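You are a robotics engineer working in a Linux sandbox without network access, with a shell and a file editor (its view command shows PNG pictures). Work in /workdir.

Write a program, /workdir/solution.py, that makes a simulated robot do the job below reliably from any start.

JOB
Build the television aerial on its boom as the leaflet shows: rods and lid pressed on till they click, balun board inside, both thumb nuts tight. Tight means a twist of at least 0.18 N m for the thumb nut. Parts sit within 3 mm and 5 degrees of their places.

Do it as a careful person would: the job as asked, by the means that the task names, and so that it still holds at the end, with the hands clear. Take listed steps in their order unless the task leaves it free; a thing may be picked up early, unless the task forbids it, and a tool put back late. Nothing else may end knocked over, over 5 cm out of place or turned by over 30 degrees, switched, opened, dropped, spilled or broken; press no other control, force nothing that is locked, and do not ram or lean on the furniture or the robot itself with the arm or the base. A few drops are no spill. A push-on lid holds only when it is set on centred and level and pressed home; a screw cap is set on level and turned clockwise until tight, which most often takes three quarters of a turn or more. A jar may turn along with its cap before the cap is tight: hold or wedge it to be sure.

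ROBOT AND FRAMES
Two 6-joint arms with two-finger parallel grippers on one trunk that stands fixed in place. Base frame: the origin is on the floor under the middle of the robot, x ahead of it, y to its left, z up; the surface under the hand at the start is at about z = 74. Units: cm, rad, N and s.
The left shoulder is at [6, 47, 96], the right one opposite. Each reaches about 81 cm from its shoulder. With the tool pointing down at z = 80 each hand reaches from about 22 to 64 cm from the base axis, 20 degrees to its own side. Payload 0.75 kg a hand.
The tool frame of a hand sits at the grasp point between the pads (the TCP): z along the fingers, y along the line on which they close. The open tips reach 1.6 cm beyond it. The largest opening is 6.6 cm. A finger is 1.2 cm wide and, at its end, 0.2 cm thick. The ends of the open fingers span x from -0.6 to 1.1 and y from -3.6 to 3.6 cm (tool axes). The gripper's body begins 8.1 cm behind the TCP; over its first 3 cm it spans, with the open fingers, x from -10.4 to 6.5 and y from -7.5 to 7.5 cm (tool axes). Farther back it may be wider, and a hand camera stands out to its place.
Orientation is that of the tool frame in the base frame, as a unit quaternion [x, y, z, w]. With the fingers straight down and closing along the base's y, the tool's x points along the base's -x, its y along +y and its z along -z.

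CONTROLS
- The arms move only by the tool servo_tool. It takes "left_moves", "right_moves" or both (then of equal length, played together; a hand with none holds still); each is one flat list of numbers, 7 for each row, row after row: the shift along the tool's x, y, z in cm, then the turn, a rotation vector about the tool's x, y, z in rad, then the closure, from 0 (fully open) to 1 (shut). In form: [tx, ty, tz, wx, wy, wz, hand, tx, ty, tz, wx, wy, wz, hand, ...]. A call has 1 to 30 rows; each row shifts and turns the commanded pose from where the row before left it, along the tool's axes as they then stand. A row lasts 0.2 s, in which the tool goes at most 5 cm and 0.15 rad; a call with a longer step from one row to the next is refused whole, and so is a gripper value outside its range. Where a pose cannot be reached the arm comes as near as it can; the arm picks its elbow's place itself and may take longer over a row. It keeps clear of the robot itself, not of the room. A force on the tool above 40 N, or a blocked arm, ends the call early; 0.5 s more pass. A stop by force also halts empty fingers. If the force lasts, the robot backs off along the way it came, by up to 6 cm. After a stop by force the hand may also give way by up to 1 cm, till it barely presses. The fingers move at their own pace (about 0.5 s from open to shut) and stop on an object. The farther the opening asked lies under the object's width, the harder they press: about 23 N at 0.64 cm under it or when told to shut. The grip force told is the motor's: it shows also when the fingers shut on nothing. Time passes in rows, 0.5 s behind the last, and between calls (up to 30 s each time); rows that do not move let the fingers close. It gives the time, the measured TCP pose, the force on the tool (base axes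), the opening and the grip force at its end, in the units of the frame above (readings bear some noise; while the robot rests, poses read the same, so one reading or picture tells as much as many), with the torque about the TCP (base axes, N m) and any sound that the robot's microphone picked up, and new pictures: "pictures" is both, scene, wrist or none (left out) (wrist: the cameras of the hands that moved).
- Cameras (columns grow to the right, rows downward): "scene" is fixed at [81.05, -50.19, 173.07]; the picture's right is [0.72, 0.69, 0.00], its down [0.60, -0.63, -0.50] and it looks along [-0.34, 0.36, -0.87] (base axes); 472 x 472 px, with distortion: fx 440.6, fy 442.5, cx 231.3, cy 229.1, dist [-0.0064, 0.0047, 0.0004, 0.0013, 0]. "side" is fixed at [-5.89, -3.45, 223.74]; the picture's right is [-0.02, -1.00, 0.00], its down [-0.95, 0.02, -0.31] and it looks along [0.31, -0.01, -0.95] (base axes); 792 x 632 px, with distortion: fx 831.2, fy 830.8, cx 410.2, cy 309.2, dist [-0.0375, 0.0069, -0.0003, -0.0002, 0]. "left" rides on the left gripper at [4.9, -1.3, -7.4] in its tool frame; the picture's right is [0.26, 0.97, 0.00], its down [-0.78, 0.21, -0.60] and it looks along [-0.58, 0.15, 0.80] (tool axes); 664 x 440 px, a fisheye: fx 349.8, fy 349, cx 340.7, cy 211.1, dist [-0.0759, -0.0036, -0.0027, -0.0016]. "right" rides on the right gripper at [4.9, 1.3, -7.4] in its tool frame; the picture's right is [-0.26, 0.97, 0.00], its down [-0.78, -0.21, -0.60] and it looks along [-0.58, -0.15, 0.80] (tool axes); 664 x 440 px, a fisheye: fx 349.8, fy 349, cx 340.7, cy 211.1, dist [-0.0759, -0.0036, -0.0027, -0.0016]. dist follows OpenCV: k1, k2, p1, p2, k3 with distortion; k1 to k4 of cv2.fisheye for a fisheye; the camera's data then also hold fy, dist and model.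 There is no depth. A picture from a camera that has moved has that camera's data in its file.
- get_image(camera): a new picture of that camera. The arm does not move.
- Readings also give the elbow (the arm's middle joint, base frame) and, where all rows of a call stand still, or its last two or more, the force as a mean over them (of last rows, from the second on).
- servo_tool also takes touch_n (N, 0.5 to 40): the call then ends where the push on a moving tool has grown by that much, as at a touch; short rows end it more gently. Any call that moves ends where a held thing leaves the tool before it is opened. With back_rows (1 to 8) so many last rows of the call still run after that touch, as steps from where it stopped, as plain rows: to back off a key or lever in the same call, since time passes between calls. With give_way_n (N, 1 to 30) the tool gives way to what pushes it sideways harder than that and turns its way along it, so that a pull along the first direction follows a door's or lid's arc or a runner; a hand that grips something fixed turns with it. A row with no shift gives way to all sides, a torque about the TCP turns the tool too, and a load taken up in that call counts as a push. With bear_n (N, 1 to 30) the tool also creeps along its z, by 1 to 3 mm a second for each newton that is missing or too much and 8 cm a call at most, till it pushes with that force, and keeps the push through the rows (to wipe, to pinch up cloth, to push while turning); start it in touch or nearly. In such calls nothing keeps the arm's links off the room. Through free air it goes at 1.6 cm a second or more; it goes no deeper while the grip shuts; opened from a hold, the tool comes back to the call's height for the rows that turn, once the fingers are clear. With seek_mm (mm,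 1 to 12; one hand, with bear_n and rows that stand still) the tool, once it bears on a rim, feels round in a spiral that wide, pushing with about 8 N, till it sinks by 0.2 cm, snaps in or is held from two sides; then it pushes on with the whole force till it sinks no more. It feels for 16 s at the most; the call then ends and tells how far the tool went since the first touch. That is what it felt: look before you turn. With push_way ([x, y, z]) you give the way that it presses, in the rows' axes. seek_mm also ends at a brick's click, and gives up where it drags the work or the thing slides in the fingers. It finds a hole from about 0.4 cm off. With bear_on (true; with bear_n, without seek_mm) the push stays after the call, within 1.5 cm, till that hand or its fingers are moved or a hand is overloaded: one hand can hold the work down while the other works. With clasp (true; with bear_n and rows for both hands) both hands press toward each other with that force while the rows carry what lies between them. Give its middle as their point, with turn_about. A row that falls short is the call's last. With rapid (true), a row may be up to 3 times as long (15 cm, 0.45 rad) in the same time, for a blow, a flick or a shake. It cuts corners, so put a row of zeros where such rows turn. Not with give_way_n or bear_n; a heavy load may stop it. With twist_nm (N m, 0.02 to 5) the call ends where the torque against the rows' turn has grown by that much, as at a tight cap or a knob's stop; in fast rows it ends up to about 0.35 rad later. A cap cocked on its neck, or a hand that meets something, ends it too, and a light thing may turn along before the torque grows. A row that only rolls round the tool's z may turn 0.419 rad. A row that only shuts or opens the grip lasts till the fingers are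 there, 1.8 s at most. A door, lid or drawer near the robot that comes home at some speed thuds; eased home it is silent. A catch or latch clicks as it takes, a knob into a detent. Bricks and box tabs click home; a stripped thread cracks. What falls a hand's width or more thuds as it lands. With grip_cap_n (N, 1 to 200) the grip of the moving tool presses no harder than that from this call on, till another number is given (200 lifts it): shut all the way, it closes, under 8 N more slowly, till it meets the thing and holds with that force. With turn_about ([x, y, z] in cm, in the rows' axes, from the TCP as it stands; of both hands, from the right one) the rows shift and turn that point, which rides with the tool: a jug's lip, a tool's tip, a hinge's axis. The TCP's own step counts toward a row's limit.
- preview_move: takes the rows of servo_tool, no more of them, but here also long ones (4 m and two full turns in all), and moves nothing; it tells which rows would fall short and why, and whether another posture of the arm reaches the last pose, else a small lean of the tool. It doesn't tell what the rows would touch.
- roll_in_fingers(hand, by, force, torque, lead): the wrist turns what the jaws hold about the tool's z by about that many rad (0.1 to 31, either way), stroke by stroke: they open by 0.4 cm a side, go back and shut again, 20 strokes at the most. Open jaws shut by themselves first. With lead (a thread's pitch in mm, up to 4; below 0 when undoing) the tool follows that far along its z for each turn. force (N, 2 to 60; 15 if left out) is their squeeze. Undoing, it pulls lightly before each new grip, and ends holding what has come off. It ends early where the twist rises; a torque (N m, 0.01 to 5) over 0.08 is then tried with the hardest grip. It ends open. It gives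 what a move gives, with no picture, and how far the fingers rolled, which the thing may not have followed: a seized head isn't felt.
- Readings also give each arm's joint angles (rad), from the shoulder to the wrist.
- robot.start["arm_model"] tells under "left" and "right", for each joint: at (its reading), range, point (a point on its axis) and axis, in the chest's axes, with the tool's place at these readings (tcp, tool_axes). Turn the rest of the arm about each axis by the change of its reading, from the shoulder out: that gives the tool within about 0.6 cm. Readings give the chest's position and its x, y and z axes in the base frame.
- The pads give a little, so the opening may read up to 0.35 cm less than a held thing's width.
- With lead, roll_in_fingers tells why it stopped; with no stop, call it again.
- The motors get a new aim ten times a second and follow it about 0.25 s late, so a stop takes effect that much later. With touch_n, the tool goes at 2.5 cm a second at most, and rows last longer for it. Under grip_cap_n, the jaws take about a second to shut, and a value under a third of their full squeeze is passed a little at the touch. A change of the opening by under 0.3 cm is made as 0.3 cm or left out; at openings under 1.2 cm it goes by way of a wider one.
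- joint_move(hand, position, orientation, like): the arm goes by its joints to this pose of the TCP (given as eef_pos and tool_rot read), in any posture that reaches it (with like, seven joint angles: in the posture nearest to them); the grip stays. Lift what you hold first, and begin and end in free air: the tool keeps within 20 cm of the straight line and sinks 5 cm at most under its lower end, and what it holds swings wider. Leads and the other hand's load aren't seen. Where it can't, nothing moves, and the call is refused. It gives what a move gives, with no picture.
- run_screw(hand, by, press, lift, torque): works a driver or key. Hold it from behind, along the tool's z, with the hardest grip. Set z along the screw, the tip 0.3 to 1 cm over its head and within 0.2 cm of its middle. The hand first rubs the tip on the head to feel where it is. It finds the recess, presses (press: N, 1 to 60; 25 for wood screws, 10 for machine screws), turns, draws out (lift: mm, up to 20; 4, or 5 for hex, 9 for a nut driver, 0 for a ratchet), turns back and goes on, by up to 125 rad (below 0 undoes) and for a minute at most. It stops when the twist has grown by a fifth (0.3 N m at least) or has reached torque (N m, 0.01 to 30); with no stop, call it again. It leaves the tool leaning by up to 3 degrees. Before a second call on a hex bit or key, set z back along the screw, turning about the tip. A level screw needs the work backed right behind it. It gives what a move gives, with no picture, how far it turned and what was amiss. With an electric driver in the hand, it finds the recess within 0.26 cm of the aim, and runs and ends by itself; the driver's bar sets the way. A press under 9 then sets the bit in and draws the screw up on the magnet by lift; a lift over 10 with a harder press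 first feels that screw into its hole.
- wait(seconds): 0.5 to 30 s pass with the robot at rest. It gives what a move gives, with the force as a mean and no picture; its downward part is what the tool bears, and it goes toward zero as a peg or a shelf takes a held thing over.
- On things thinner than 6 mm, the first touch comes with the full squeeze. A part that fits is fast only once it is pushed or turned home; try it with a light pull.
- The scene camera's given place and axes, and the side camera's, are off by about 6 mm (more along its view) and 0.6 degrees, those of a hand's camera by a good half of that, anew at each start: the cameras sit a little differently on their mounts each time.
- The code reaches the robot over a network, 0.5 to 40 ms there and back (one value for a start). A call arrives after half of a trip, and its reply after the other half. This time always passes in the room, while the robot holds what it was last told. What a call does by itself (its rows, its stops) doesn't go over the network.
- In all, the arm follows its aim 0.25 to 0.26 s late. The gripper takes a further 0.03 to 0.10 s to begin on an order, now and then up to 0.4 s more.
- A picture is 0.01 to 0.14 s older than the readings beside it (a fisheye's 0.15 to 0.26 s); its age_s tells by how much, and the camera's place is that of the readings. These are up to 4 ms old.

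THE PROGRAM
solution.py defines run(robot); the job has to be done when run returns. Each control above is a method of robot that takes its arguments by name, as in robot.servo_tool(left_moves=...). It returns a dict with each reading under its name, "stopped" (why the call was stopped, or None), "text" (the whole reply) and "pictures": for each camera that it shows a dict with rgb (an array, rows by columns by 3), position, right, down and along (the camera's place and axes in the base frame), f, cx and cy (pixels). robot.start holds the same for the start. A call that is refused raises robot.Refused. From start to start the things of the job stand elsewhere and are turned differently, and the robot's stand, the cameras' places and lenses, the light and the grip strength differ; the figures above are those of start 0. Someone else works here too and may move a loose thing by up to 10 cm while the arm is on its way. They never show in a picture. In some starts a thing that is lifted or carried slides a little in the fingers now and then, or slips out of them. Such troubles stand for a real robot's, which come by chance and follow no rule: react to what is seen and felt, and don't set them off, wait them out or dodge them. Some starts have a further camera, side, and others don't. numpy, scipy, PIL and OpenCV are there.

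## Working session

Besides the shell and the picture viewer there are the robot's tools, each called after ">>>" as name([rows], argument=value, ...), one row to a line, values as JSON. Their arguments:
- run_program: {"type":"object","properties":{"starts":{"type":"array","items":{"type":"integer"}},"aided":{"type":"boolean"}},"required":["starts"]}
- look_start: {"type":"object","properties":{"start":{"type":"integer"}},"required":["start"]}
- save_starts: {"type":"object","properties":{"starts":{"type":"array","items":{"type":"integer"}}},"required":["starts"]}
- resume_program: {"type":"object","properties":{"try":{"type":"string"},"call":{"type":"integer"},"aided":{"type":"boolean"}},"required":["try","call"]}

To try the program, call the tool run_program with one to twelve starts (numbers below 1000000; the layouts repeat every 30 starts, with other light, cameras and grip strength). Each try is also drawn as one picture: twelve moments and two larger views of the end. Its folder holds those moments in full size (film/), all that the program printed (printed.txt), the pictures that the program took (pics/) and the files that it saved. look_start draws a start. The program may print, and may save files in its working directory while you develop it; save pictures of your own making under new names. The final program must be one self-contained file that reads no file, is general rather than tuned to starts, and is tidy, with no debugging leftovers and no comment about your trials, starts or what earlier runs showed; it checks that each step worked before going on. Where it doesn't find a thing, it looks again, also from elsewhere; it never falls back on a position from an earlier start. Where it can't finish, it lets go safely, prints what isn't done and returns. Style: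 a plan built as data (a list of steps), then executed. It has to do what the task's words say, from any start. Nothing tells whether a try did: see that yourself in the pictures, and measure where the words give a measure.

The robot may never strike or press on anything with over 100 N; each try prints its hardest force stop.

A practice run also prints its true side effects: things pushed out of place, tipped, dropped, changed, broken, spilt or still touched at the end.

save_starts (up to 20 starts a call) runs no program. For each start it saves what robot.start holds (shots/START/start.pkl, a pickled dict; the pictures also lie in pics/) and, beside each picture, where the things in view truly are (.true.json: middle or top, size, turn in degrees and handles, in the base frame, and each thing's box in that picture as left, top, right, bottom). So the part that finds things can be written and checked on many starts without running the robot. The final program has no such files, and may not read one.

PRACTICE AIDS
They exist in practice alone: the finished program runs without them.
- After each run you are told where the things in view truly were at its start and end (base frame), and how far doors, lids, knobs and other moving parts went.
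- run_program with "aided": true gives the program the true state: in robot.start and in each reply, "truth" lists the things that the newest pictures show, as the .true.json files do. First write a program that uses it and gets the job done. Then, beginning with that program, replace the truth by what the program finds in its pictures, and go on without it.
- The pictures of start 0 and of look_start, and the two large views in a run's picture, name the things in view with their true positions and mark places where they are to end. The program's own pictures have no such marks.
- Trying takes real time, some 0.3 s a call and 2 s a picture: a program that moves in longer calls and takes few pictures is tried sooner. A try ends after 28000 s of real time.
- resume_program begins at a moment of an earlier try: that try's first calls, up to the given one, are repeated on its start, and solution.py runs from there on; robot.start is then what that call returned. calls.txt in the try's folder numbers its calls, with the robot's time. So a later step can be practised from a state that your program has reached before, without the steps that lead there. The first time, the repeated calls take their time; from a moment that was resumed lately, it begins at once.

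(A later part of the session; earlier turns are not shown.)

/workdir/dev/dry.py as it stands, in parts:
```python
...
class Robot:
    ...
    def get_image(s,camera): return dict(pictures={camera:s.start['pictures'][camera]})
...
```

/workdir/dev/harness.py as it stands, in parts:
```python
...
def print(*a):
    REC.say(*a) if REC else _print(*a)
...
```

View /workdir/pics/m.png

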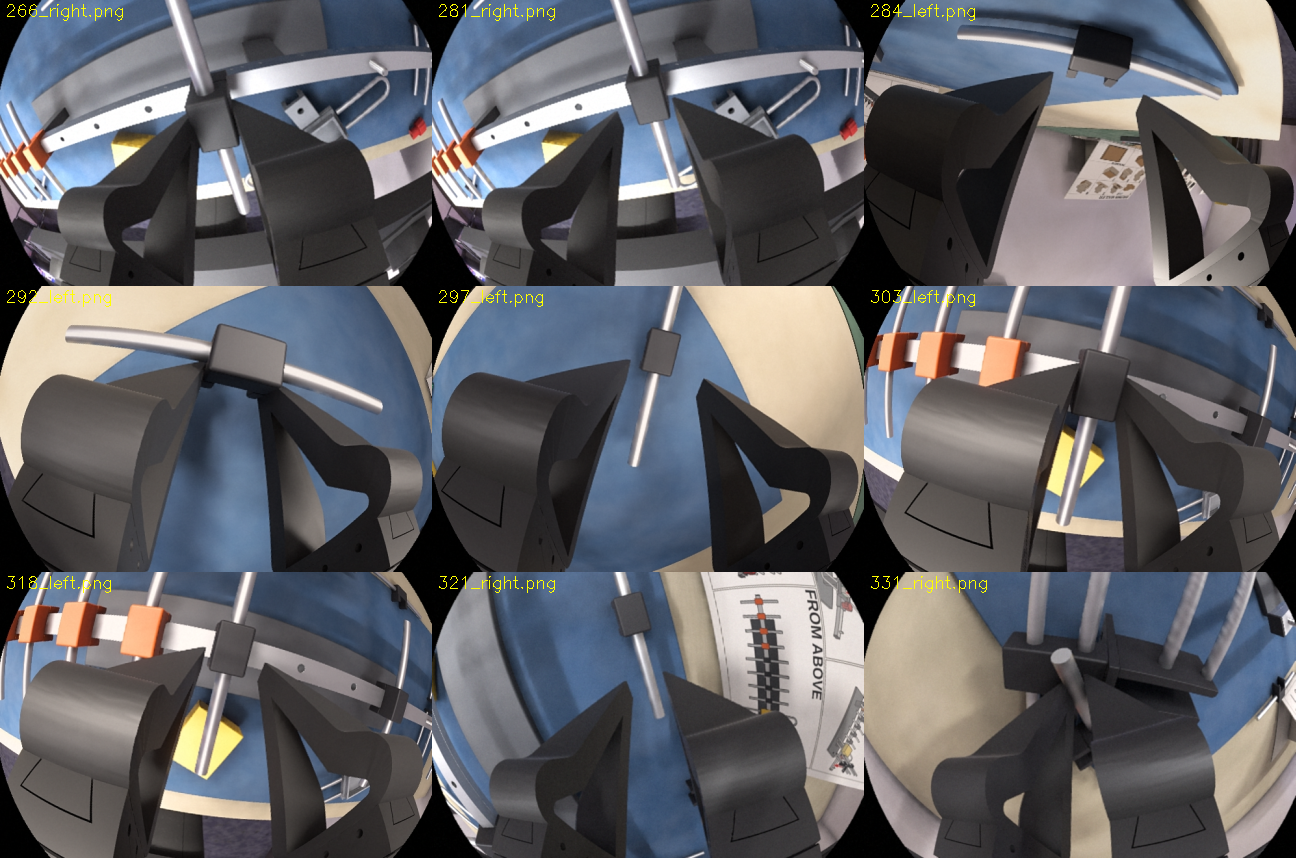

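```bash
cd /workdir && cat src/f_arm.py
```

```text
# ---------------------------------------------------------------------- arms

UPPER_ARM, FOREARM, HAND_LENGTH = np.array([6.0, 0, 30]), 30.0, 19.97
JOINT_LOW = np.array([-2.0, -1.5, 0.5, -2.9, 0.25, -2.95])
JOINT_HIGH = np.array([2.0, 1.2, 2.9, 2.9, 2.12, 2.95])

# An arm's errors: its stand (shift, turn), its joints' zeros, their give under load, its camera's seat,
# and a rest at the tool that only holds near the present posture.
STAND, ZEROS, GIVE, SEAT, DRIFT = (slice(6 * k, 6 * k + 6) for k in range(5))
ERROR_SPREAD = np.r_[1.5, 1.5, 0.7, np.r_[0.5, 0.5, 1.0, 1.5, 1.5, 1.5, 4, 4, 4, 0, 0.1, 0.2, 0.6, 0.6, 0] * DEG,
                     0.2, 0.2, 0.4, np.full(3, 0.25 * DEG), np.full(3, 0.09), np.full(3, 0.18 * DEG)]
# A joint rests off its command by its sag (rad for each N m) and by friction against the way that it came (rad, and
# more for each N m); a joint that has been moved scatters about that place.
SAG, FRICTION = 1e-3 * np.array([0, 3.05, 3.0, 10, 11, 0]), 1e-3 * np.array([4.4, 0.5, 6, 1.5, 1.5, 3])
BINDING, SCATTER = 1e-3 * np.array([0, 1.7, 0, 0, 0, 0]), 1e-3 * np.array([1.3, 2, 2, 0, 0, 0])
COMPLIANCE = 1e-3 * np.array([3.5, 3.8, 3.5, 11, 11.5, 0])
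LEVERS = np.array([50.0, 50, 35, 20, 20, 10])
FULL_SPEED = 4.4


def postures_between(a, b, step):
    """From after a up to b, so that the hand goes about so many cm from one to the next."""
    return np.linspace(a, b, int(norm((b - a) * LEVERS) / step) + 2)[1:]


class Kinematics:
    """An arm's joints and poses, as it reads them and as they truly are."""

    def __init__(self, start, side):
        self.side, self.sign = side, -1 if side == 'left' else 1
        self.shoulder = np.add(start['chest position'], start['arm_model'][side]['point'][1])
        self.mount = inv(self.read_pose(start)) @ camera_pose(start['pictures'][side])
        self.error, self.doubt = np.zeros(len(ERROR_SPREAD)), np.diag(ERROR_SPREAD ** 2)

    def read_pose(self, reply):
        return pose(reply[self.side + '_eef_pos'], Rotation.from_quat(reply[self.side + '_tool_rot']).as_matrix())

    def links(self, q):
        """The frames after each joint; the last one lies at the grasp point."""
        q = np.moveaxis(q, -1, 0)
        moves = [(self.shoulder, self.sign * Z), (0 * Z, Y), (UPPER_ARM, Y), (FOREARM * Z, self.sign * Z),
                 (0 * Z, Y), (HAND_LENGTH * Z, self.sign * Z)]
        return list(itertools.accumulate((shifted(turn(axis, a), p) for (p, axis), a in zip(moves, q)), np.matmul))

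    def forward(self, q):
        return self.links(q)[-1]

    def inverse(self, T):
        """The joints for a pose, elbow up; NaN where it lies out of reach."""
        wrist = T[..., :3, 3] - HAND_LENGTH * T[..., :3, 2] - self.shoulder
        heading, out, up = np.arctan2(wrist[..., 1], wrist[..., 0]), norm(wrist[..., :2]), wrist[..., 2]
        length, crook, far = norm(UPPER_ARM), np.arctan2(UPPER_ARM[0], UPPER_ARM[2]), norm(wrist)
        cosine = (length ** 2 + far ** 2 - FOREARM ** 2) / (2 * length * far)
        upper = np.arctan2(out, up) - np.arccos(np.minimum(cosine, 1))
        fore = np.arctan2(out - length * np.sin(upper), up - length * np.cos(upper))
        M = (turn(Y, -fore) @ turn(Z, -heading) @ T)[..., :3, :3]
        q = np.stack([self.sign * heading, upper - crook, fore - upper + crook,
                      self.sign * np.arctan2(M[..., 1, 2], M[..., 0, 2]), np.arccos(np.clip(M[..., 2, 2], -1, 1)),
                      self.sign * np.arctan2(M[..., 2, 1], -M[..., 2, 0])], axis=-1)
        return np.where(cosine[..., None] > 1, np.nan, q)

    @staticmethod
    def loads(q):
        """Roughly, the torque of the arm's own weight on each joint (N m)."""
        _, upper, elbow, roll, pitch, _ = np.moveaxis(q, -1, 0)
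        out, up = np.sin(upper + elbow), np.cos(upper + elbow)
        at_elbow = 3.4 * out + 0.66 * (out * np.cos(pitch) + up * np.sin(pitch) * np.cos(roll))
        at_roll = -0.66 * out * np.sin(pitch) * np.sin(roll)
        at_pitch = 0.66 * (up * np.sin(pitch) + out * np.cos(pitch) * np.cos(roll))
        return np.stack([0 * out, at_elbow + 6.2 * np.sin(upper + 0.2), at_elbow, at_roll, at_pitch, 0 * out], axis=-1)

    def stand(self, error):
        return pose(self.shoulder) @ exp6(error[..., STAND]) @ pose(-self.shoulder)

    def tool_at(self, q, error=None):
        """Where the tool truly is when the joints read q."""
        e = self.error if error is None else error
        return self.stand(e) @ self.forward(q + e[..., ZEROS] + e[..., GIVE] * self.loads(q)) @ exp6(e[..., DRIFT])

    def camera_at(self, q, error=None):
        e = self.error if error is None else error
        return self.tool_at(q, e) @ self.mount @ exp6(e[..., SEAT])

    def joints_for(self, T):
        """The readings at which the tool truly is at T; NaN where that is beyond a joint's range."""
        true = self.inverse(inv(self.stand(self.error)) @ T @ inv(exp6(self.error[DRIFT])))
        q = true - self.error[ZEROS]
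        q = q - self.error[GIVE] * self.loads(q)
        fits = ((q > JOINT_LOW) & (q < JOINT_HIGH)).all(-1, keepdims=True)
        return np.where(fits, q, np.nan)

    def camera_slope(self, q):
        """How the camera's pose changes with each of the errors."""
        nudged = self.camera_at(q, self.error + 1e-4 * np.eye(len(self.error)))
        return log6(inv(self.camera_at(q)) @ nudged).T / 1e-4

    def learn(self, slope, expected, seen, left):
        """Kalman step: a pose with this slope and expected covariance was seen off by so much, with what is left."""
        gain = self.doubt @ slope.T @ np.linalg.inv(expected)
        self.error = self.error + gain @ seen
        self.doubt = self.doubt - gain @ (expected - left) @ gain.T

    def forget(self, travel):
        """Lets the local rest fade as the arm moves on."""
        keep = np.ones(len(self.error))
        keep[DRIFT] = np.exp(-0.1 - travel / 25)
        self.error = self.error * keep
        self.doubt = self.doubt * np.outer(keep, keep) + np.diag((1 - keep ** 2) * ERROR_SPREAD ** 2)

    @property
    def seat(self):
        """The camera's pose in the tool's frame."""
        return self.mount @ exp6(self.error[SEAT])


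class Arm(Kinematics):
    """Moves an arm whose joints trail their command by friction."""

    def __init__(self, robot, side):
        super().__init__(robot.start, side)
        self.robot, self.closure, self.bias = robot, 0.0, np.zeros(6)
        self.in_step = self.clicked = self.popped = False
        self.take(robot.start)
        self.command = self.q.copy()

    def take(self, reply):
        def own(name):
            return np.array(reply[f'{self.side}_{name}'])

        self.q = 0.6 * np.delete(own('joint angles'), 2) + 0.4 * self.inverse(self.read_pose(reply))
        self.reply, self.width, self.force, self.torque = reply, own('width'), own('ft_force'), own('wrist_torque')
        self.twist = abs(self.torque @ self.read_pose(reply)[:3, 2])
        heard = str(reply.get('heard'))
        self.clicked |= 'snap' in heard or 'click' in heard
        self.popped |= 'pop' in heard
        return reply

    @property
    def tool(self):
        return self.tool_at(self.q)

    def trail(self, q, way):
        """How far the joints rest from their command after moving this way."""
        loads = self.loads(q)
        return SAG * loads - way * (FRICTION + BINDING * np.abs(loads)) + self.bias

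    def lose_step(self):
        """Notes that the robot has moved the command on its own."""
        self.command, self.in_step = self.q - self.trail(self.q, 0), False

    def reset_command(self, command):
        """Sets the command anew, to a posture close by; that also clears the drift that rows of steps leave in it."""
        T = self.forward(command)
        try:
            reply = self.robot.joint_move(hand=self.side, position=T[:3, 3].tolist(), like=np.insert(self.q, 2, 0).tolist(),
                                          orientation=Rotation.from_matrix(T[:3, :3]).as_quat().tolist())
        except self.robot.Refused:
            return self.play([command])
        self.command, self.in_step = command, True
        if self.take(reply)['stopped']:
            self.lose_step()
        return self.in_step

    def regain_step(self):
        """Where the command is not known, sets it to where the arm rests; the hand must be in free air."""
        if not self.in_step:
            self.reset_command(self.q - self.trail(self.q, 0))

    def servo(self, steps, **options):
        rows = np.column_stack([steps, np.full(len(steps), self.closure)])
        return self.take(self.robot.servo_tool(**{self.side + '_moves': rows.ravel().tolist()}, **options))

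    def stand_still(self, rows=1, **options):
        return self.servo(np.zeros((rows, 6)), **options)

    def set_opening(self, width, **options):
        self.closure = float(np.clip(1 - width / OPENING, 0, 1))
        return self.stand_still(**options)

    def roll(self, by, pace=0.4, **options):
        """Turns the last joint alone, about the tool's z; False where a stop came first."""
        rows = int(abs(by) / pace) + 1
        if self.servo(np.tile(np.r_[0, 0, 0, Z * by / rows], (rows, 1)), **options)['stopped']:
            self.lose_step()
            return False
        self.command = self.command + np.r_[0, 0, 0, Z * by * self.sign]
        return True

    def play(self, commands, **options):
        """Sends the command through these postures, in steps no longer than a row may be."""
        knots = np.vstack([self.command, commands])
        far, turned = gap(self.forward(knots[:-1]), self.forward(knots[1:]))
        parts = np.maximum(np.ceil(np.maximum(far / 4.85, turned / 0.143)), 1).astype(int)
        legs = [np.linspace(a, b, n + 1)[1:] for a, b, n in zip(knots, knots[1:], parts)]
        poses = self.forward(np.vstack([knots[:1]] + legs))
        steps = log6(inv(poses[:-1]) @ poses[1:])
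        for first in range(0, len(steps), 30):
            reply = self.servo(steps[first:first + 30], **options)
            if reply['stopped'] or 'out of reach' in reply['text']:
                self.lose_step()
                return False
        self.command = knots[-1]
        return True

    def follow(self, postures, speed=FULL_SPEED, slack=0.03, **options):
        """Goes through the postures, easing in and out, with the command ahead of each joint by its friction.

        The speed, in cm a row, is a number or a function of the postures. The waist is left at ease, so that it does not
        creep, where it would move the hand by less than the slack."""
        knots = np.vstack([self.q, postures])
        if np.isnan(knots).any():
            return False
        fine = np.vstack([knots[:1]] + [postures_between(a, b, 2.5) for a, b in zip(knots, knots[1:])])
        far, turned = gap(self.forward(fine[:-1]), self.forward(fine[1:]))
        if callable(speed):
            gone = np.cumsum(far + 10 * turned)
            speed = (speed(fine[1:]) + 0.5 * np.abs(gone - gone[:, None])).min(1)
        along = np.r_[0, np.cumsum(np.maximum(far / speed, turned / np.minimum(speed / 15, 0.13)) + 1e-9)]
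        rows = np.arange(int(np.ceil(along[-1] + (2 if along[-1] > 1 else 0))))
        pace = np.minimum(np.minimum((rows + 1) / 2, (rows[::-1] + 0.5) / 2), 1)
        path = np.column_stack([np.interp(np.cumsum(pace) / pace.sum() * along[-1], along, joint) for joint in fine.T])
        driven, way, commands = np.ptp(knots, axis=0) * LEVERS > np.r_[slack, np.full(5, 0.03)], np.zeros(6), []
        for a, b in zip(np.vstack([self.q, path]), path):
            way = np.where(driven & (np.abs(b - a) > 1e-6), np.sign(b - a), way)
            commands.append(np.where(way, b - self.trail(b, way), np.r_[self.q[0], self.command[1:]]))
        travel = norm(np.ptp(knots, axis=0) * LEVERS)
        self.forget(travel)
        self.bias = self.bias * np.exp(-travel / 30)
        return self.play(commands, **options)

    def line(self, T, speed=1.2, **options):
        """Takes the tool straight to T."""
        steps = max(1, int(gap(self.tool, T)[0] / 1.5))
        return self.follow(self.joints_for(blend(self.tool, T, np.arange(1, steps + 1) / steps)), speed, **options)

    def press(self, T, force, point, rows=2):
        """Leans on the work with this force, straight down at a point of the tool, which is at T."""
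        goal = self.joints_for(T)
        heights = carry(self.forward(goal + 1e-4 * np.eye(7, 6)), point)[:, 2]
        levers = (heights[:6] - heights[6]) / 1e-4 / 100
        sinking = self.joints_for(raised(T, -0.1)) - goal
        way = np.sign(sinking) * (np.abs(sinking) * LEVERS > 0.03)
        command = goal - self.trail(goal, way) - COMPLIANCE * levers * force
        commands = np.vstack([np.linspace(self.command, command, rows + 1)[1:], command, command])
        return not np.isnan(command).any() and self.play(commands)

    def settle(self, T, within=0.12, tries=3, point=FINGERTIP, upright=1.0):
        """Nudges as few of the heavy joints as will do, till a point of the tool rests where it would with the tool at T.

        An error in height counts by the weight upright."""
        def miss(q):
            tool = self.tool_at(q)
            return np.concatenate([(carry(tool, point) - carry(T, point)) * [1, 1, upright],
                                   9 * rotvec(tool[..., :3, :3] @ T[:3, :3].T)], axis=-1)

        for _ in range(tries):
            off, options = miss(self.q), []
            if norm(off) < within:
                break
            for heavy in itertools.product([0, 1], repeat=3):
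                slope = (miss(self.q + 1e-4 * np.diag(heavy + (1, 1, 1))) - off).T / 1e-4
                nudge = -np.linalg.solve(slope.T @ slope + np.eye(6), slope.T @ off)
                options.append((np.sum((off + slope @ nudge) ** 2) + np.sum((slope * SCATTER) ** 2), nudge))
            nudge = min(options, key=lambda option: option[0])[1]
            goal, way = self.q + nudge, np.sign(nudge) * (np.abs(nudge) > 5e-4)
            if not self.reset_command(goal - self.trail(goal, way)):
                return False
            self.bias = self.bias + 0.25 * np.clip(self.q - goal, -0.008, 0.008)
        return norm(miss(self.q)) < 4 * within
```

```bash
cd /workdir && awk 'NR>=222 && NR<=315 {printf "%s %s (%.1f) %s | ", $1,$2,$2-p,substr($4,1,5); if (NR%6==0) print ""} {p=$2}' runs/035_start2023/calls.txt; echo; ls -la --time-style=full-iso runs/035_start2023/pics | sed -n 80,110p | cut -c30-
```

```text
222 501.7 (7.1) servo | 
223 504.5 (2.8) servo | 224 505.2 (0.7) servo | 225 507.4 (2.2) servo | 226 508.8 (1.4) servo | 227 509.7 (0.9) servo | 228 516.7 (7.0) servo | 
229 517.9 (1.2) servo | 230 518.6 (0.7) servo | 231 520.1 (1.5) servo | 232 520.8 (0.7) joint | 233 521.6 (0.8) joint | 234 523.1 (1.5) servo | 
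235 523.8 (0.7) servo | 236 524.6 (0.8) joint | 237 526.1 (1.5) servo | 238 531.0 (4.9) servo | 239 532.3 (1.3) servo | 240 533.7 (1.4) servo | 
241 535.0 (1.3) servo | 242 536.2 (1.2) servo | 243 537.5 (1.3) servo | 244 538.2 (0.7) servo | 245 546.5 (8.3) servo | 246 551.3 (4.8) servo | 
247 552.0 (0.7) servo | 248 554.2 (2.2) servo | 249 554.9 (0.7) joint | 250 556.2 (1.3) servo | 251 557.1 (0.9) servo | 252 564.3 (7.2) servo | 
253 565.2 (0.9) servo | 254 565.9 (0.7) servo | 255 568.3 (2.4) servo | 256 569.2 (0.9) servo | 257 570.5 (1.3) servo | 258 577.1 (6.6) servo | 
259 577.8 (0.7) servo | 260 580.6 (2.8) servo | 261 581.9 (1.3) servo | 262 582.7 (0.8) joint | 263 583.6 (0.9) servo | 264 590.5 (6.9) servo | 
265 591.2 (0.7) servo | 266 592.8 (1.6) servo | 267 593.5 (0.7) joint | 268 594.2 (0.7) joint | 269 595.8 (1.6) servo | 270 596.5 (0.7) servo | 
271 597.2 (0.7) joint | 272 598.8 (1.6) servo | 273 603.7 (4.9) servo | 274 605.0 (1.3) servo | 275 606.3 (1.3) servo | 276 607.6 (1.3) servo | 
277 608.6 (1.0) servo | 278 609.9 (1.3) servo | 279 610.6 (0.7) servo | 280 618.5 (7.9) servo | 281 623.0 (4.5) servo | 282 623.7 (0.7) servo | 
283 626.0 (2.3) servo | 284 627.3 (1.3) servo | 285 628.0 (0.7) joint | 286 628.8 (0.8) joint | 287 629.5 (0.7) joint | 288 630.2 (0.7) joint | 
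289 631.1 (0.9) servo | 290 637.1 (6.0) servo | 291 637.8 (0.7) servo | 292 639.3 (1.5) joint | 293 640.7 (1.4) servo | 294 641.5 (0.8) servo | 
295 643.6 (2.1) servo | 296 644.4 (0.8) servo | 297 646.0 (1.6) joint | 298 647.3 (1.3) servo | 299 648.0 (0.7) servo | 300 653.6 (5.6) servo | 
301 655.5 (1.9) servo | 302 656.4 (0.9) servo | 303 657.9 (1.5) servo | 304 663.4 (5.5) servo | 305 664.1 (0.7) servo | 306 668.8 (4.7) servo | 
307 669.5 (0.7) servo | 308 684.7 (15.2) servo | 309 685.4 (0.7) servo | 310 690.6 (5.2) servo | 311 691.3 (0.7) servo | 312 710.4 (19.1) servo | 
313 712.4 (2.0) servo | 314 713.1 (0.7) servo | 315 715.6 (2.5) servo | 
76 1970-01-01 00:00:00.000000000 +0000 227_left.json
33 1970-01-01 00:00:00.000000000 +0000 227_left.png
73 1970-01-01 00:00:00.000000000 +0000 234_left.json
40 1970-01-01 00:00:00.000000000 +0000 234_left.png
74 1970-01-01 00:00:00.000000000 +0000 241_left.json
25 1970-01-01 00:00:00.000000000 +0000 241_left.png
73 1970-01-01 00:00:00.000000000 +0000 256_left.json
73 1970-01-01 00:00:00.000000000 +0000 256_left.png
75 1970-01-01 00:00:00.000000000 +0000 259_right.json
70 1970-01-01 00:00:00.000000000 +0000 259_right.png
77 1970-01-01 00:00:00.000000000 +0000 266_right.json
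26 1970-01-01 00:00:00.000000000 +0000 266_right.png
76 1970-01-01 00:00:00.000000000 +0000 281_right.json
02 1970-01-01 00:00:00.000000000 +0000 281_right.png
75 1970-01-01 00:00:00.000000000 +0000 284_left.json
16 1970-01-01 00:00:00.000000000 +0000 284_left.png
78 1970-01-01 00:00:00.000000000 +0000 292_left.json
99 1970-01-01 00:00:00.000000000 +0000 292_left.png
74 1970-01-01 00:00:00.000000000 +0000 297_left.json
57 1970-01-01 00:00:00.000000000 +0000 297_left.png
76 1970-01-01 00:00:00.000000000 +0000 303_left.json
04 1970-01-01 00:00:00.000000000 +0000 303_left.png
73 1970-01-01 00:00:00.000000000 +0000 318_left.json
67 1970-01-01 00:00:00.000000000 +0000 318_left.png
76 1970-01-01 00:00:00.000000000 +0000 321_right.json
40 1970-01-01 00:00:00.000000000 +0000 321_right.png
75 1970-01-01 00:00:00.000000000 +0000 331_right.json
58 1970-01-01 00:00:00.000000000 +0000 331_right.png
76 1970-01-01 00:00:00.000000000 +0000 334_right.json
59 1970-01-01 00:00:00.000000000 +0000 334_right.png
74 1970-01-01 00:00:00.000000000 +0000 336_right.json
```

```bash
cd /workdir && cat > solution.py <<'E'
def run(robot):
    print(robot.start['text'][:900])
    robot.get_image(camera='scene')
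E
```

```text
(no output)
```

>>> resume_program(try="035_start2023", call=289)

```text
start 2023: the program ran to its end; ended at 631 s after 1 calls; force stops 0; side effects: aerial director6 is still touched; picture: runs/036_start2023/film.png
truly, at the start (base frame, cm): dipole middle [50.1, 31.6, 76.2], turned 118.0 degrees; balun board middle [28.5, 9.5, 75.8], turned -67.0 degrees; reflector grid middle [49.0, -42.3, 80.2], turned -90.0 degrees; short director rod middle [36.2, 12.4, 75.7], turned -175.0 degrees; short director rod middle [31.5, -9.8, 75.7], turned 111.0 degrees; short director rod middle [30.3, -28.5, 75.7], turned 168.0 degrees; short director rod middle [33.2, -53.1, 75.6], turned -90.0 degrees; long director rod middle [55.2, 13.3, 75.7], turned 24.0 degrees; long director rod middle [59.7, -5.5, 76.3], turned 0.0 degrees; long director rod middle [62.3, -23.5, 75.7], turned -1.0 degrees; long director rod middle [54.0, -48.0, 76.3], turned 90.0 degrees; dipole lid middle [37.0, -1.0, 76.1], turned -114.0 degrees; thumb nut middle [30.6, -42.3, 76.1], turned 72.0 degrees; thumb nut middle [47.5, -54.6, 75.3], turned -71.0 degrees; aerial boom middle [46.0, -7.5, 80.0], turned -90.0 degrees; blue job board middle [46.0, -7.5, 74.4], turned -90.0 degrees
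truly, at the end (base frame, cm): dipole middle [36.3, -22.1, 76.2], turned 30.0 degrees; balun board middle [28.4, 9.5, 75.8], turned -68.0 degrees; reflector grid middle [49.0, -42.4, 80.2], turned -90.0 degrees; short director rod middle [46.0, 18.0, 83.9], turned 90.0 degrees; short director rod middle [46.0, 8.8, 83.9], turned 90.0 degrees; short director rod middle [46.0, 4.2, 83.9], turned 90.0 degrees; short director rod middle [46.0, 13.4, 83.9], turned 90.0 degrees; long director rod middle [46.0, -0.4, 83.9], turned 90.0 degrees; long director rod middle [59.6, -5.5, 76.4], turned -1.0 degrees; long director rod middle [62.3, -23.5, 75.7], turned -1.0 degrees; long director rod middle [46.0, -14.2, 83.9], turned -90.0 degrees; dipole lid middle [37.0, -1.0, 76.1], turned -114.0 degrees; thumb nut middle [30.9, -42.1, 76.1], turned 30.0 degrees; thumb nut middle [47.5, -54.6, 75.3], turned -71.0 degrees; aerial boom middle [46.0, -7.5, 80.0], turned -90.0 degrees; blue job board middle [46.0, -7.5, 74.4], turned -90.0 degrees
t: 631.1
left_eef_pos: [29.82, 45.65, 105.05]
left_tool_rot: [0.002, 1.0, -0.017, 0.01]
left_ft_force: [1.4, 0.0, -0.2]
left_mean force: [1.71, -0.07, 0.4]
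left_wrist_torque: [0.02, -0.01, -0.04]
left_width: 2.6
left_grip_force: 0.1
left_joint angles: [0.028, -0.412, 0.0, 2.011, 0.033, 1.522, 0.023]
left_elbow: [-0.51, 47.2, 125.91]
right_eef_pos: [59.16, -8.48, 77.74]
right_tool_rot: [0.697, 0.698, 0.157, 0.056]
right_ft_force: [-0.3, -0.1, -0.1]
right_mean force: [1.59, 1.46, -0.08]
right_wrist_torque: [0.04, -0.06, 0.03]
right_width: 0.67
right_grip_force: 20.1
right_joint angles: [0.648, 1.155, 0.0, 0.618, -0.075, 1.042, 2.244]
right_elbow: [29.8, -29.0, 102.69]
right joints allow a turn about the tool's z of: [0.698, -5.236]
chest position: [0.0, -0.0, 95.98]
chest axes: [[1.0, 0.0, 0.0], [0.0, 1.0, 0.0], [0.0, 0.0, 1.0]]
```

```bash
cd /workdir && cp old/final_035.py solution.py && cat src/g_plan.py
```

```text
# ------------------------------------------------------- free room and routes

MOST_LEAN, LONGEST_REACH, MAP_SIZE = 62 * DEG, 59.9, (260, 140)
MARGINS = 3.8, 2.4, 1.2
TABLE_END = 66.0  # from the board's middle to the table's right end, which stands at a wall
# Where a carry may begin or end: the part's pose, the space around it, and the (arm, grasp) that holds it already.
End = namedtuple('End', 'T around hand', defaults=[None])
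Hop = namedtuple('Hop', 'arm grasp source target')
Chain = namedtuple('Chain', 'first hops cost')


def ground(p):
    """The height of the boom's foot, the board or the table under points in the board's frame."""
    (low, high), p = np.transpose(FOOT), p[..., :2]
    on_foot = ((p > low[:2]) & (p < high[:2])).all(-1)
    return np.where((np.abs(p) < BOARD_SIZE / 2).all(-1), on_foot * high[2], -BOARD_THICK)


class Space:
    """The room that the table, the wall, the board and the given things (shape, pose) leave."""

    def __init__(self, board, things):
        self.board, self.back = board, inv(board)
        self.cloud = np.vstack([carry(board, BOARD.edge)] + [carry(T, shape.cloud) for shape, T in things])

    def clearance(self, body, T, floor=True, most=1.5):
        p = carry(self.back @ T, body.corners)
        above = (p[:, 2] - ground(p)).min() + 0.15 if floor else most
        return min(above, TABLE_END - p[:, 0].max(), body.clearance((self.cloud - T[:3, 3]) @ T[:3, :3], most))

    def arm_clearance(self, arm, q, T, width, most=1.5):
        hand, wrist = hand_solid(width), T[:3, 3] - HAND_LENGTH * T[:3, 2]
        room = self.clearance(hand, T, most=most)
        if wrist[2] < BOARD_TOP + 24:
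            forearm, p = arm.links(q)[2][:3, 3] - wrist, self.cloud - wrist
            room = min(room, norm(p - np.outer(np.clip(p @ forearm / FOREARM ** 2, 0, 1), forearm)).min() - 4.5)
        if min(T[0, 3], wrist[0]) < 36 and T[2, 3] < 95:
            room = min(room, ROBOT_BODY.clearance(np.vstack(carry(np.array([T, arm.forward(q)]), hand.cloud)), most + 1) - 0.8)
        return room

    def rooms(self, arm, q, T, width, load, most=1.5):
        """The room around the arm, and around its load (shape, pose in the tool's frame)."""
        return np.array([self.arm_clearance(arm, q, T, width, most),
                         self.clearance(load[0], T @ load[1], most=most) if load else most])

    def free(self, arm, q, need, width, load=None):
        """Whether the arm and its load have the needed room in all these postures."""
        if np.isnan(q).any():
            return False
        tools, need = arm.tool_at(q), np.broadcast_to(need, (len(q), 2))
        return all((self.rooms(arm, q[i], tools[i], width, load, max(*need[i], 0) + 0.1) > need[i]).all()
                   for i in sorted(range(len(q)), key=lambda i: (i + 2) % 5))

    def speeds(self, arm, width, load, q):
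        """How fast (cm a row) these postures may be passed: the less room, the slower."""
        rooms = [self.rooms(arm, joints, T, width, load, 4).min() for joints, T in zip(q, arm.tool_at(q))]
        return np.clip(1.3 * np.array(rooms), 1.4, FULL_SPEED)

    def ways_out(self, arm, T):
        home = unit((arm.shoulder - T[:3, 3]) * [1, 1, 0])
        return unit([Z + 0.15 * home, Z - 2 * T[:3, 2], Z + home, Z + 0.3 * X, Z - X, 0.4 * Z - X, 0.4 * Z + X])

    def way_out(self, arm, T, width, load=None):
        """A direction in which the tool can leave this pose, or None."""
        steps = np.array([[1], [2], [4], [6.5], [9], [12]])
        need = np.minimum(self.rooms(arm, arm.joints_for(T), T, width, load), 0.35) + 0.07 * (steps - 1.2)
        return next((way for way in self.ways_out(arm, T)
                     if self.free(arm, arm.joints_for(shifted(T, steps * way)), need, width, load)), None)

    def lift(self, arm, T, width, load):
        """The shifts by which a part is best lifted, or None: straight up off the boom, sideways from under something."""
        way = self.way_out(arm, T, width, load)
        least = np.minimum(self.rooms(arm, arm.joints_for(T), T, width, load), 0.3) - 0.03
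        for height in (3, 6) if way is None or carry(T @ load[1], load[0].middle)[2] > BOARD_TOP + BOOM_TOP - 2 else ():
            shifts = np.outer(np.arange(1, height + 1), Z)
            if (self.free(arm, arm.joints_for(shifted(T, shifts)), least - [0, 0.12], width, load)
                    and self.way_out(arm, raised(T, height), width, load) is not None):
                return shifts
        if way is not None:
            return np.outer([1, 2], way)
        ways = list(carry(turn(Z, np.arange(12) * np.pi / 6), -X))
        for length in (3, 6, 9, 12):
            shifts = {tuple(way): np.outer(np.arange(0, length + 1, 1.5), way) + 0.7 * Z for way in ways}
            ways = [way for way, d in shifts.items() if self.free(arm, arm.joints_for(shifted(T, d[-3:])), least, width, load)]
            for way in ways:
                if self.way_out(arm, shifted(T, shifts[way][-1]), width, load) is not None:
                    return shifts[way]
        return None

    def brink(self, load, T):
        """How far a load, with the tool at T, has ventured toward the table's front or ends, where it might fall off."""
        p = carry(self.back @ T @ load[1], load[0].middle)
        return np.maximum(np.maximum(np.abs(p[..., 0]) - 44, -p[..., 1] - 11), 0)

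    def route(self, arm, start, end, width, load=None, slack=1.5):
        """Postures that lead from one posture to another, with as wide a margin as can be had, and no higher than needed.

        Where it can be, a load is kept as well over the table as it is at the route's ends."""
        ends = [(q, arm.tool_at(q)) for q in (start, end)]
        tight = [(T, self.rooms(arm, q, T, width, load, MARGINS[0])) for q, T in ends]

        def clear(a, b, margin, cap, slope):
            """Whether the way from a to b keeps the margin, which near the route's ends may be as small as it is there."""
            if np.isnan([a, b]).any():
                return False
            q, need = postures_between(a, b, 2.5), margin * np.array([1, 0.8])
            tools, venture = arm.tool_at(q), 0
            for T, room in tight:
                far, turned = gap(tools, T)
                need = np.minimum(need, np.minimum(room, cap) - 0.1 + slope * np.maximum(far + 8 * turned - 1, 0)[:, None])
                venture = load and np.maximum(venture, self.brink(load, T) - 0.1 * norm(tools[:, :2, 3] - T[:2, 3]))
            return not (load and (self.brink(load, tools) > venture + slack).any()) and self.free(arm, q, need, width, load)

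        def exits(q, T):
            """Ways out of a posture, by the height that they reach: straight, and at a second try also bent upward."""
            found, gone = [(T[2, 3], [q])], np.arange(3, 28, 3)
            for way, bend in itertools.product(self.ways_out(arm, T), (27, 6, 12)[:1 if slack < 2 else 3]):
                knots = [q]
                for length in gone:
                    P = shifted(T, min(length, bend) * way + max(length - bend, 0) * Z)
                    if not clear(knots[-1], arm.joints_for(P), 1.1, 0.35, 0.07):
                        break
                    knots = knots + [arm.joints_for(P)]
                    if bend == 27 or length > bend:
                        found.append((P[2, 3], knots))
            return found

        if tight[1][1].min() < -0.1:
            return None
        if clear(start, end, MARGINS[0], MARGINS[0], 0.3):
            return [end]
        pairs = sorted(itertools.product(*(exits(*e) for e in ends)),
                       key=lambda p: len(p[0][1]) + len(p[1][1]) + 0.25 * abs(p[0][0] - p[1][0]))
        for margin in MARGINS:
            tried = Counter()
            for (za, out), (zb, back) in pairs:
                key = round(za / 3), round(zb / 3)
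                tried[key] += 1
                if tried[key] < (2 if margin == MARGINS[0] else 4) and clear(out[-1], back[-1], margin, margin, 0.08 * margin):
                    return out[1:] + back[::-1]
        return self.route(arm, start, end, width, load, 3 * slack) if slack < (10 if load else 2) else None

    def haul(self, arm, start, end, width, load):
        """A route that first lifts the load off whatever it lies on."""
        T = arm.tool_at(start)
        shifts = self.lift(arm, T, width, load)
        first = [q for q in arm.joints_for(shifted(T, np.outer([1, 2], Z) if shifts is None else shifts)) if not np.isnan(q[0])]
        rest = first and self.route(arm, first[-1], end, width, load)
        return first + rest if rest else self.route(arm, start, end, width, load)

    def sweep(self, arm, T, width):
        """How far the hand, at T, can roll back (negative) and forth without touching anything."""
        def limit(sense):
            angles = sense * np.arange(0.1, 2.45, 0.1)
            postures = arm.joints_for(T @ turn(Z, angles))
            steps = next((k for k, q in enumerate(postures) if not self.free(arm, q[None], 0.25, width)), len(angles))
            return sense * (0.1 * steps - 0.03)

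        return limit(-1), limit(1)

    @staticmethod
    def cells(p):
        """The index of points (board's frame) in a map of the work area."""
        return tuple(np.clip(p[..., k] / 0.5 + n / 2 + 0.5, 0, n - 1).astype(int) for k, n in enumerate(MAP_SIZE))

    def heights(self):
        p, heights = carry(self.back, self.cloud), np.zeros(MAP_SIZE, np.float32)
        np.maximum.at(heights, self.cells(p), p[:, 2])
        return cv2.dilate(heights, np.ones((3, 3), np.uint8))

    def overhead(self, points, T):
        """How high the lowest of the points, carried by each pose, lies above whatever is under it."""
        p = carry(self.back @ T, points)
        return (p[..., 2] - self.heights[self.cells(p)]).min(-1)

    def open_places(self, kind, arms, near, count):
        """Poses in which the part could lie on the board, clear of things and well within reach, with their costs."""
        x, y = (a.ravel() for a in np.meshgrid(np.arange(-40.5, 41, 1.5), np.arange(-13.5, 13, 1.5)))
        grid = np.column_stack([x, y, 0 * x])
        lying = [kind.attitudes(rest, 15) for rest in kind.rests]
        lying, odd = np.concatenate(lying), np.repeat(np.arange(len(lying)) >= kind.common, [len(T) for T in lying])
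        distance = 0.5 * cv2.distanceTransform((self.heights < 0.3).astype(np.uint8), cv2.DIST_L2, 5)
        outline = carry(lying, kind.shape.cloud[np.unique((kind.shape.cloud / 2.5).round(), axis=0, return_index=True)[1]])
        room = in_batches(lambda spots: distance[self.cells(spots[:, None, None] + outline)].min(-1), grid, 50)
        far = np.array([norm(carry(self.board, grid)[:, :2] - arm.shoulder[:2]) for arm in arms])
        cost = 0.4 * np.maximum(6.5 - distance[self.cells(grid)], 0) + 0.15 * np.maximum(far.min(0) - 52, 0)
        cost += 0.02 * norm(grid[:, None] - carry(self.back, near)).min(1) + 0.4 * (y > 12.5) + 0.25 * np.maximum(-y - 10.5, 0)
        cost = cost + 100 * (room.max(1) < 1.3)
        places, costs = [np.zeros((0, 4, 4))], [[]]
        for k in range(count):
            i = (cost + (k % 3 > 0) * 0.3 * np.maximum(far.max(0) - 56, 0)).argmin()
            if cost[i] < 100:
                fits = room[i] >= 1.3
                places.append(self.board @ shifted(lying[fits], grid[i]))
                costs.append(cost[i] + 1.5 * ramp(room[i, fits], 3, 1.3) + 8 * odd[fits])
                cost[norm(grid - grid[i]) < (2.9 if count < 50 else 2)] += 100
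        return np.concatenate(places), np.concatenate(costs)


def strain(arm, T):
    """How awkward these tool poses are for the arm; infinite where it cannot take them."""
    q = arm.joints_for(T)
    reach = norm(T[..., :3, 3] - HAND_LENGTH * T[..., :3, 2] - arm.stand(arm.error)[:3] @ np.r_[arm.shoulder, 1])
    cost = 1.5 * (angle(T[..., :3, 2], -Z) / (45 * DEG)) ** 2 + 3 * ramp(reach, 55, 60) ** 2
    cost += 2 * ramp(np.minimum(q - JOINT_LOW, JOINT_HIGH - q).min(-1), 0.3, 0) + 0.1 * np.abs(q[..., 5])
    return np.where(np.isnan(cost) | (reach > LONGEST_REACH), np.inf, cost)


def swung(P, grasp, share=1):
    """The pose of a part that lay at P, once the fingers have turned it by this share of the grasp's skew."""
    pinch = carry(P @ grasp.T, FINGERTIP)
    return shifted(turn(Z, share * grasp.skew) @ shifted(P, -pinch), pinch)


def makeshift_grasps(arms, kind, source, most):
    """The few best of the makeshift holds that can be had where the part lies; a bare rod may be taken askew."""
    P, found = source.T, []
    grasps = [g._replace(skew=skew * DEG, penalty=g.penalty + abs(skew) / 8) for g in kind.grasps
              if g.penalty >= MAKESHIFT and -(P @ g.T)[2, 2] > np.cos(MOST_LEAN)
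              for skew in (range(-48, 49, 12) if g.width < 1 and abs((P @ g.T)[2, 1]) < 0.3 else [0])]
    if not grasps:
        return []
    tools = P @ np.array([g.T for g in grasps])
    pinches = carry(tools, FINGERTIP)
    tools = shifted(turn(Z, np.array([g.skew for g in grasps])) @ shifted(tools, -pinches), pinches)

    def fitting(grasp, T):
        """The grasp with an opening that passes the rod, where there is room for that and for the rod's swing."""
        for opening in (2.2, 3.0, 4.0) if grasp.skew else [grasp.opening]:
            if source.around.clearance(hand_solid(opening), T) < 0.2:
                return None
            if hand_solid(opening).clearance(carry(inv(T) @ P, kind.shape.cloud)) > (0.3 if grasp.skew else 0):
                swing = [swung(P, grasp, share) for share in (0.5, 1) if grasp.skew]
                if all(source.around.clearance(kind.shape, raised(S, 0.1), floor=False) > 0.2 for S in swing):
                    return grasp._replace(opening=opening)
                return None

    for arm in arms:
        cost = strain(arm, tools) + [g.penalty for g in grasps]
        fits = (fitting(grasps[i], tools[i]) for i in cost.argsort()[:np.isfinite(cost).sum()])
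        found += itertools.islice(filter(None, fits), most)
    return found


def plan_hops(arms, kind, sources, goals, space, shunned=(), harder=False):
    """The cheapest chain of carries that takes a part from one of the sources to one of the goals, or else just aside.

    In between, the part is set down on the board to be taken anew. Places and holds form a graph, whose links are
    checked for room only when a chain uses them; the first carry is checked for a route as well."""
    ends, first, fixed = sources + goals, len(sources), len(sources) + len(goals)
    spots, budget = (80, 800) if harder else (24, 400)
    places, toll = space.open_places(kind, arms, np.array([end.T[:3, 3] for end in ends]), spots)
    places, toll = np.concatenate([[end.T for end in ends], places]), np.r_[np.zeros(fixed), toll / 2]
    is_goal = (np.arange(len(places)) >= first) & (np.arange(len(places)) < fixed)
    grasps = [g for g in kind.grasps if g.penalty < MAKESHIFT]
    owner = [-1] * len(grasps)
    for k, source in enumerate(sources):
        grasps += [source.hand[1]] if source.hand else makeshift_grasps(arms, kind, source, spots // first)
        owner += [k] * (len(grasps) - len(owner))
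    held, openings, owner = np.array([g.T for g in grasps]), np.array([g.opening for g in grasps]), np.array(owner)
    limit = np.where(is_goal[:, None], [(g.lean or -1) * DEG for g in grasps], MOST_LEAN)
    allowed = -places[:, 2, :3] @ held[:, :3, 2].T > np.where(limit < 0, 2, np.cos(limit))
    for k, source in enumerate(sources):
        allowed[k] = (owner == k) | allowed[k] & (owner < 0) & (source.hand is None)
    at, by = np.nonzero(allowed)

    def efforts(links):
        """For each of these holds at a place, its strain for each arm; infinite where the hand would meet something."""
        place, hold = at[links], by[links]
        tools, keep = places[place] @ held[hold], place < fixed
        for i in np.flatnonzero(owner[hold] == place):
            tools[i] = swung(places[place[i]], grasps[hold[i]]) @ held[hold[i]]
        for opening in set(openings[hold]):
            these = openings[hold] == opening
            keep[these] |= space.overhead(hand_solid(opening).corners, tools[these]) > 0.04
        strains = np.full((len(links), len(arms)), np.inf)
        strains[keep] = np.column_stack([strain(arm, tools[keep]) for arm in arms])
        return strains

    base = 5 + toll[at] + np.array([g.penalty for g in grasps])[by] / 2
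    cost = base + in_batches(efforts, np.arange(len(at)), 3000).T * np.where(is_goal[at], 2, 1)
    if sources[0].hand:
        cost[:, at == 0] = [[5 if arm is sources[0].hand[0] else np.inf] for arm in arms]
    side, link = np.nonzero(np.isfinite(cost))
    size = len(places) + len(arms) * len(grasps)
    graph = csr_matrix((cost[side, link], (at[link], len(places) + side * len(grasps) + by[link])), shape=(size, size))

    def parts(node):
        k, g = divmod(node - len(places), len(grasps))
        return arms[k], grasps[g]

    def extra_cost(place, node):
        """What a link costs on top for want of room."""
        if place < first and sources[place].hand:
            return 0
        arm, grasp = parts(node)
        P = swung(places[place], grasp, place < first)
        T, load = P @ grasp.T, (kind.shape, inv(grasp.T))
        around = ends[place].around if place < fixed else space
        opening = min(grasp.opening, grasp.width + 0.8) if is_goal[place] else grasp.opening
        q = arm.joints_for(np.array([T, T @ pose(-2.5 * Z)]))
        if np.isnan(q).any() or not around.free(arm, q[1:], 0.25, opening):
            return np.inf
        room = around.arm_clearance(arm, q[0], T, opening)
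        if room < 0.2 or place >= fixed and around.clearance(kind.shape, raised(P, 0.1), floor=False) < 0.8:
            return np.inf
        if around.way_out(arm, T @ pose(-2.5 * Z), opening) is None:
            return np.inf
        caged = around.way_out(arm, raised(T, kind.gates[0] + 0.4 if is_goal[place] else 0), grasp.width, load) is None
        if caged and not (harder and place < first and around.lift(arm, T, grasp.width, load) is not None):
            return np.inf
        return 4 * ramp(room, 0.5, 0.2) + 2 * caged + 6 * sum(a is arm and max(gap(S, T)) < 0.5 for a, S in shunned)

    def passable(place, node, target):
        arm, grasp = parts(node)
        P = np.array([swung(places[place], grasp), raised(places[target], kind.gates[0] + 1 if is_goal[target] else 0.3)])
        q = arm.joints_for(P @ grasp.T)
        return not np.isnan(q).any() and (sources[place].around or space).haul(arm, *q, grasp.width, (kind.shape, inv(grasp.T)))

    checked, dead_ends = set(), []
    for _ in range(budget):
        far, before, _ = dijkstra(graph, False, range(first), True, min_only=True, limit=200)
        targets = far[first:fixed if goals else len(places)]
        if not np.isfinite(targets).any():
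            return None
        chain = [first + targets.argmin()]
        while chain[0] >= first:
            chain.insert(0, before[chain[0]])
        links = [(min(pair), max(pair)) for pair in zip(chain, chain[1:])]
        fresh = [link for link in sorted(links) if link not in checked]
        for link in fresh:
            checked.add(link)
            graph[link] += extra_cost(*link)
        if fresh:
            continue
        if len(dead_ends) > 7 or chain[:3] in dead_ends or passable(*chain[:3]):
            hops = [Hop(*parts(node), places[a], places[b]) for a, node, b in zip(chain[::2], chain[1::2], chain[2::2])]
            return Chain(chain[0], hops, far[chain[-1]])
        dead_ends.append(chain[:3])
        graph[links[0]] += 4
        graph[links[1]] += 20
    return None


def plan_harder(*problem, **options):
    return plan_hops(*problem, **options) or plan_hops(*problem, **options, harder=True)
```

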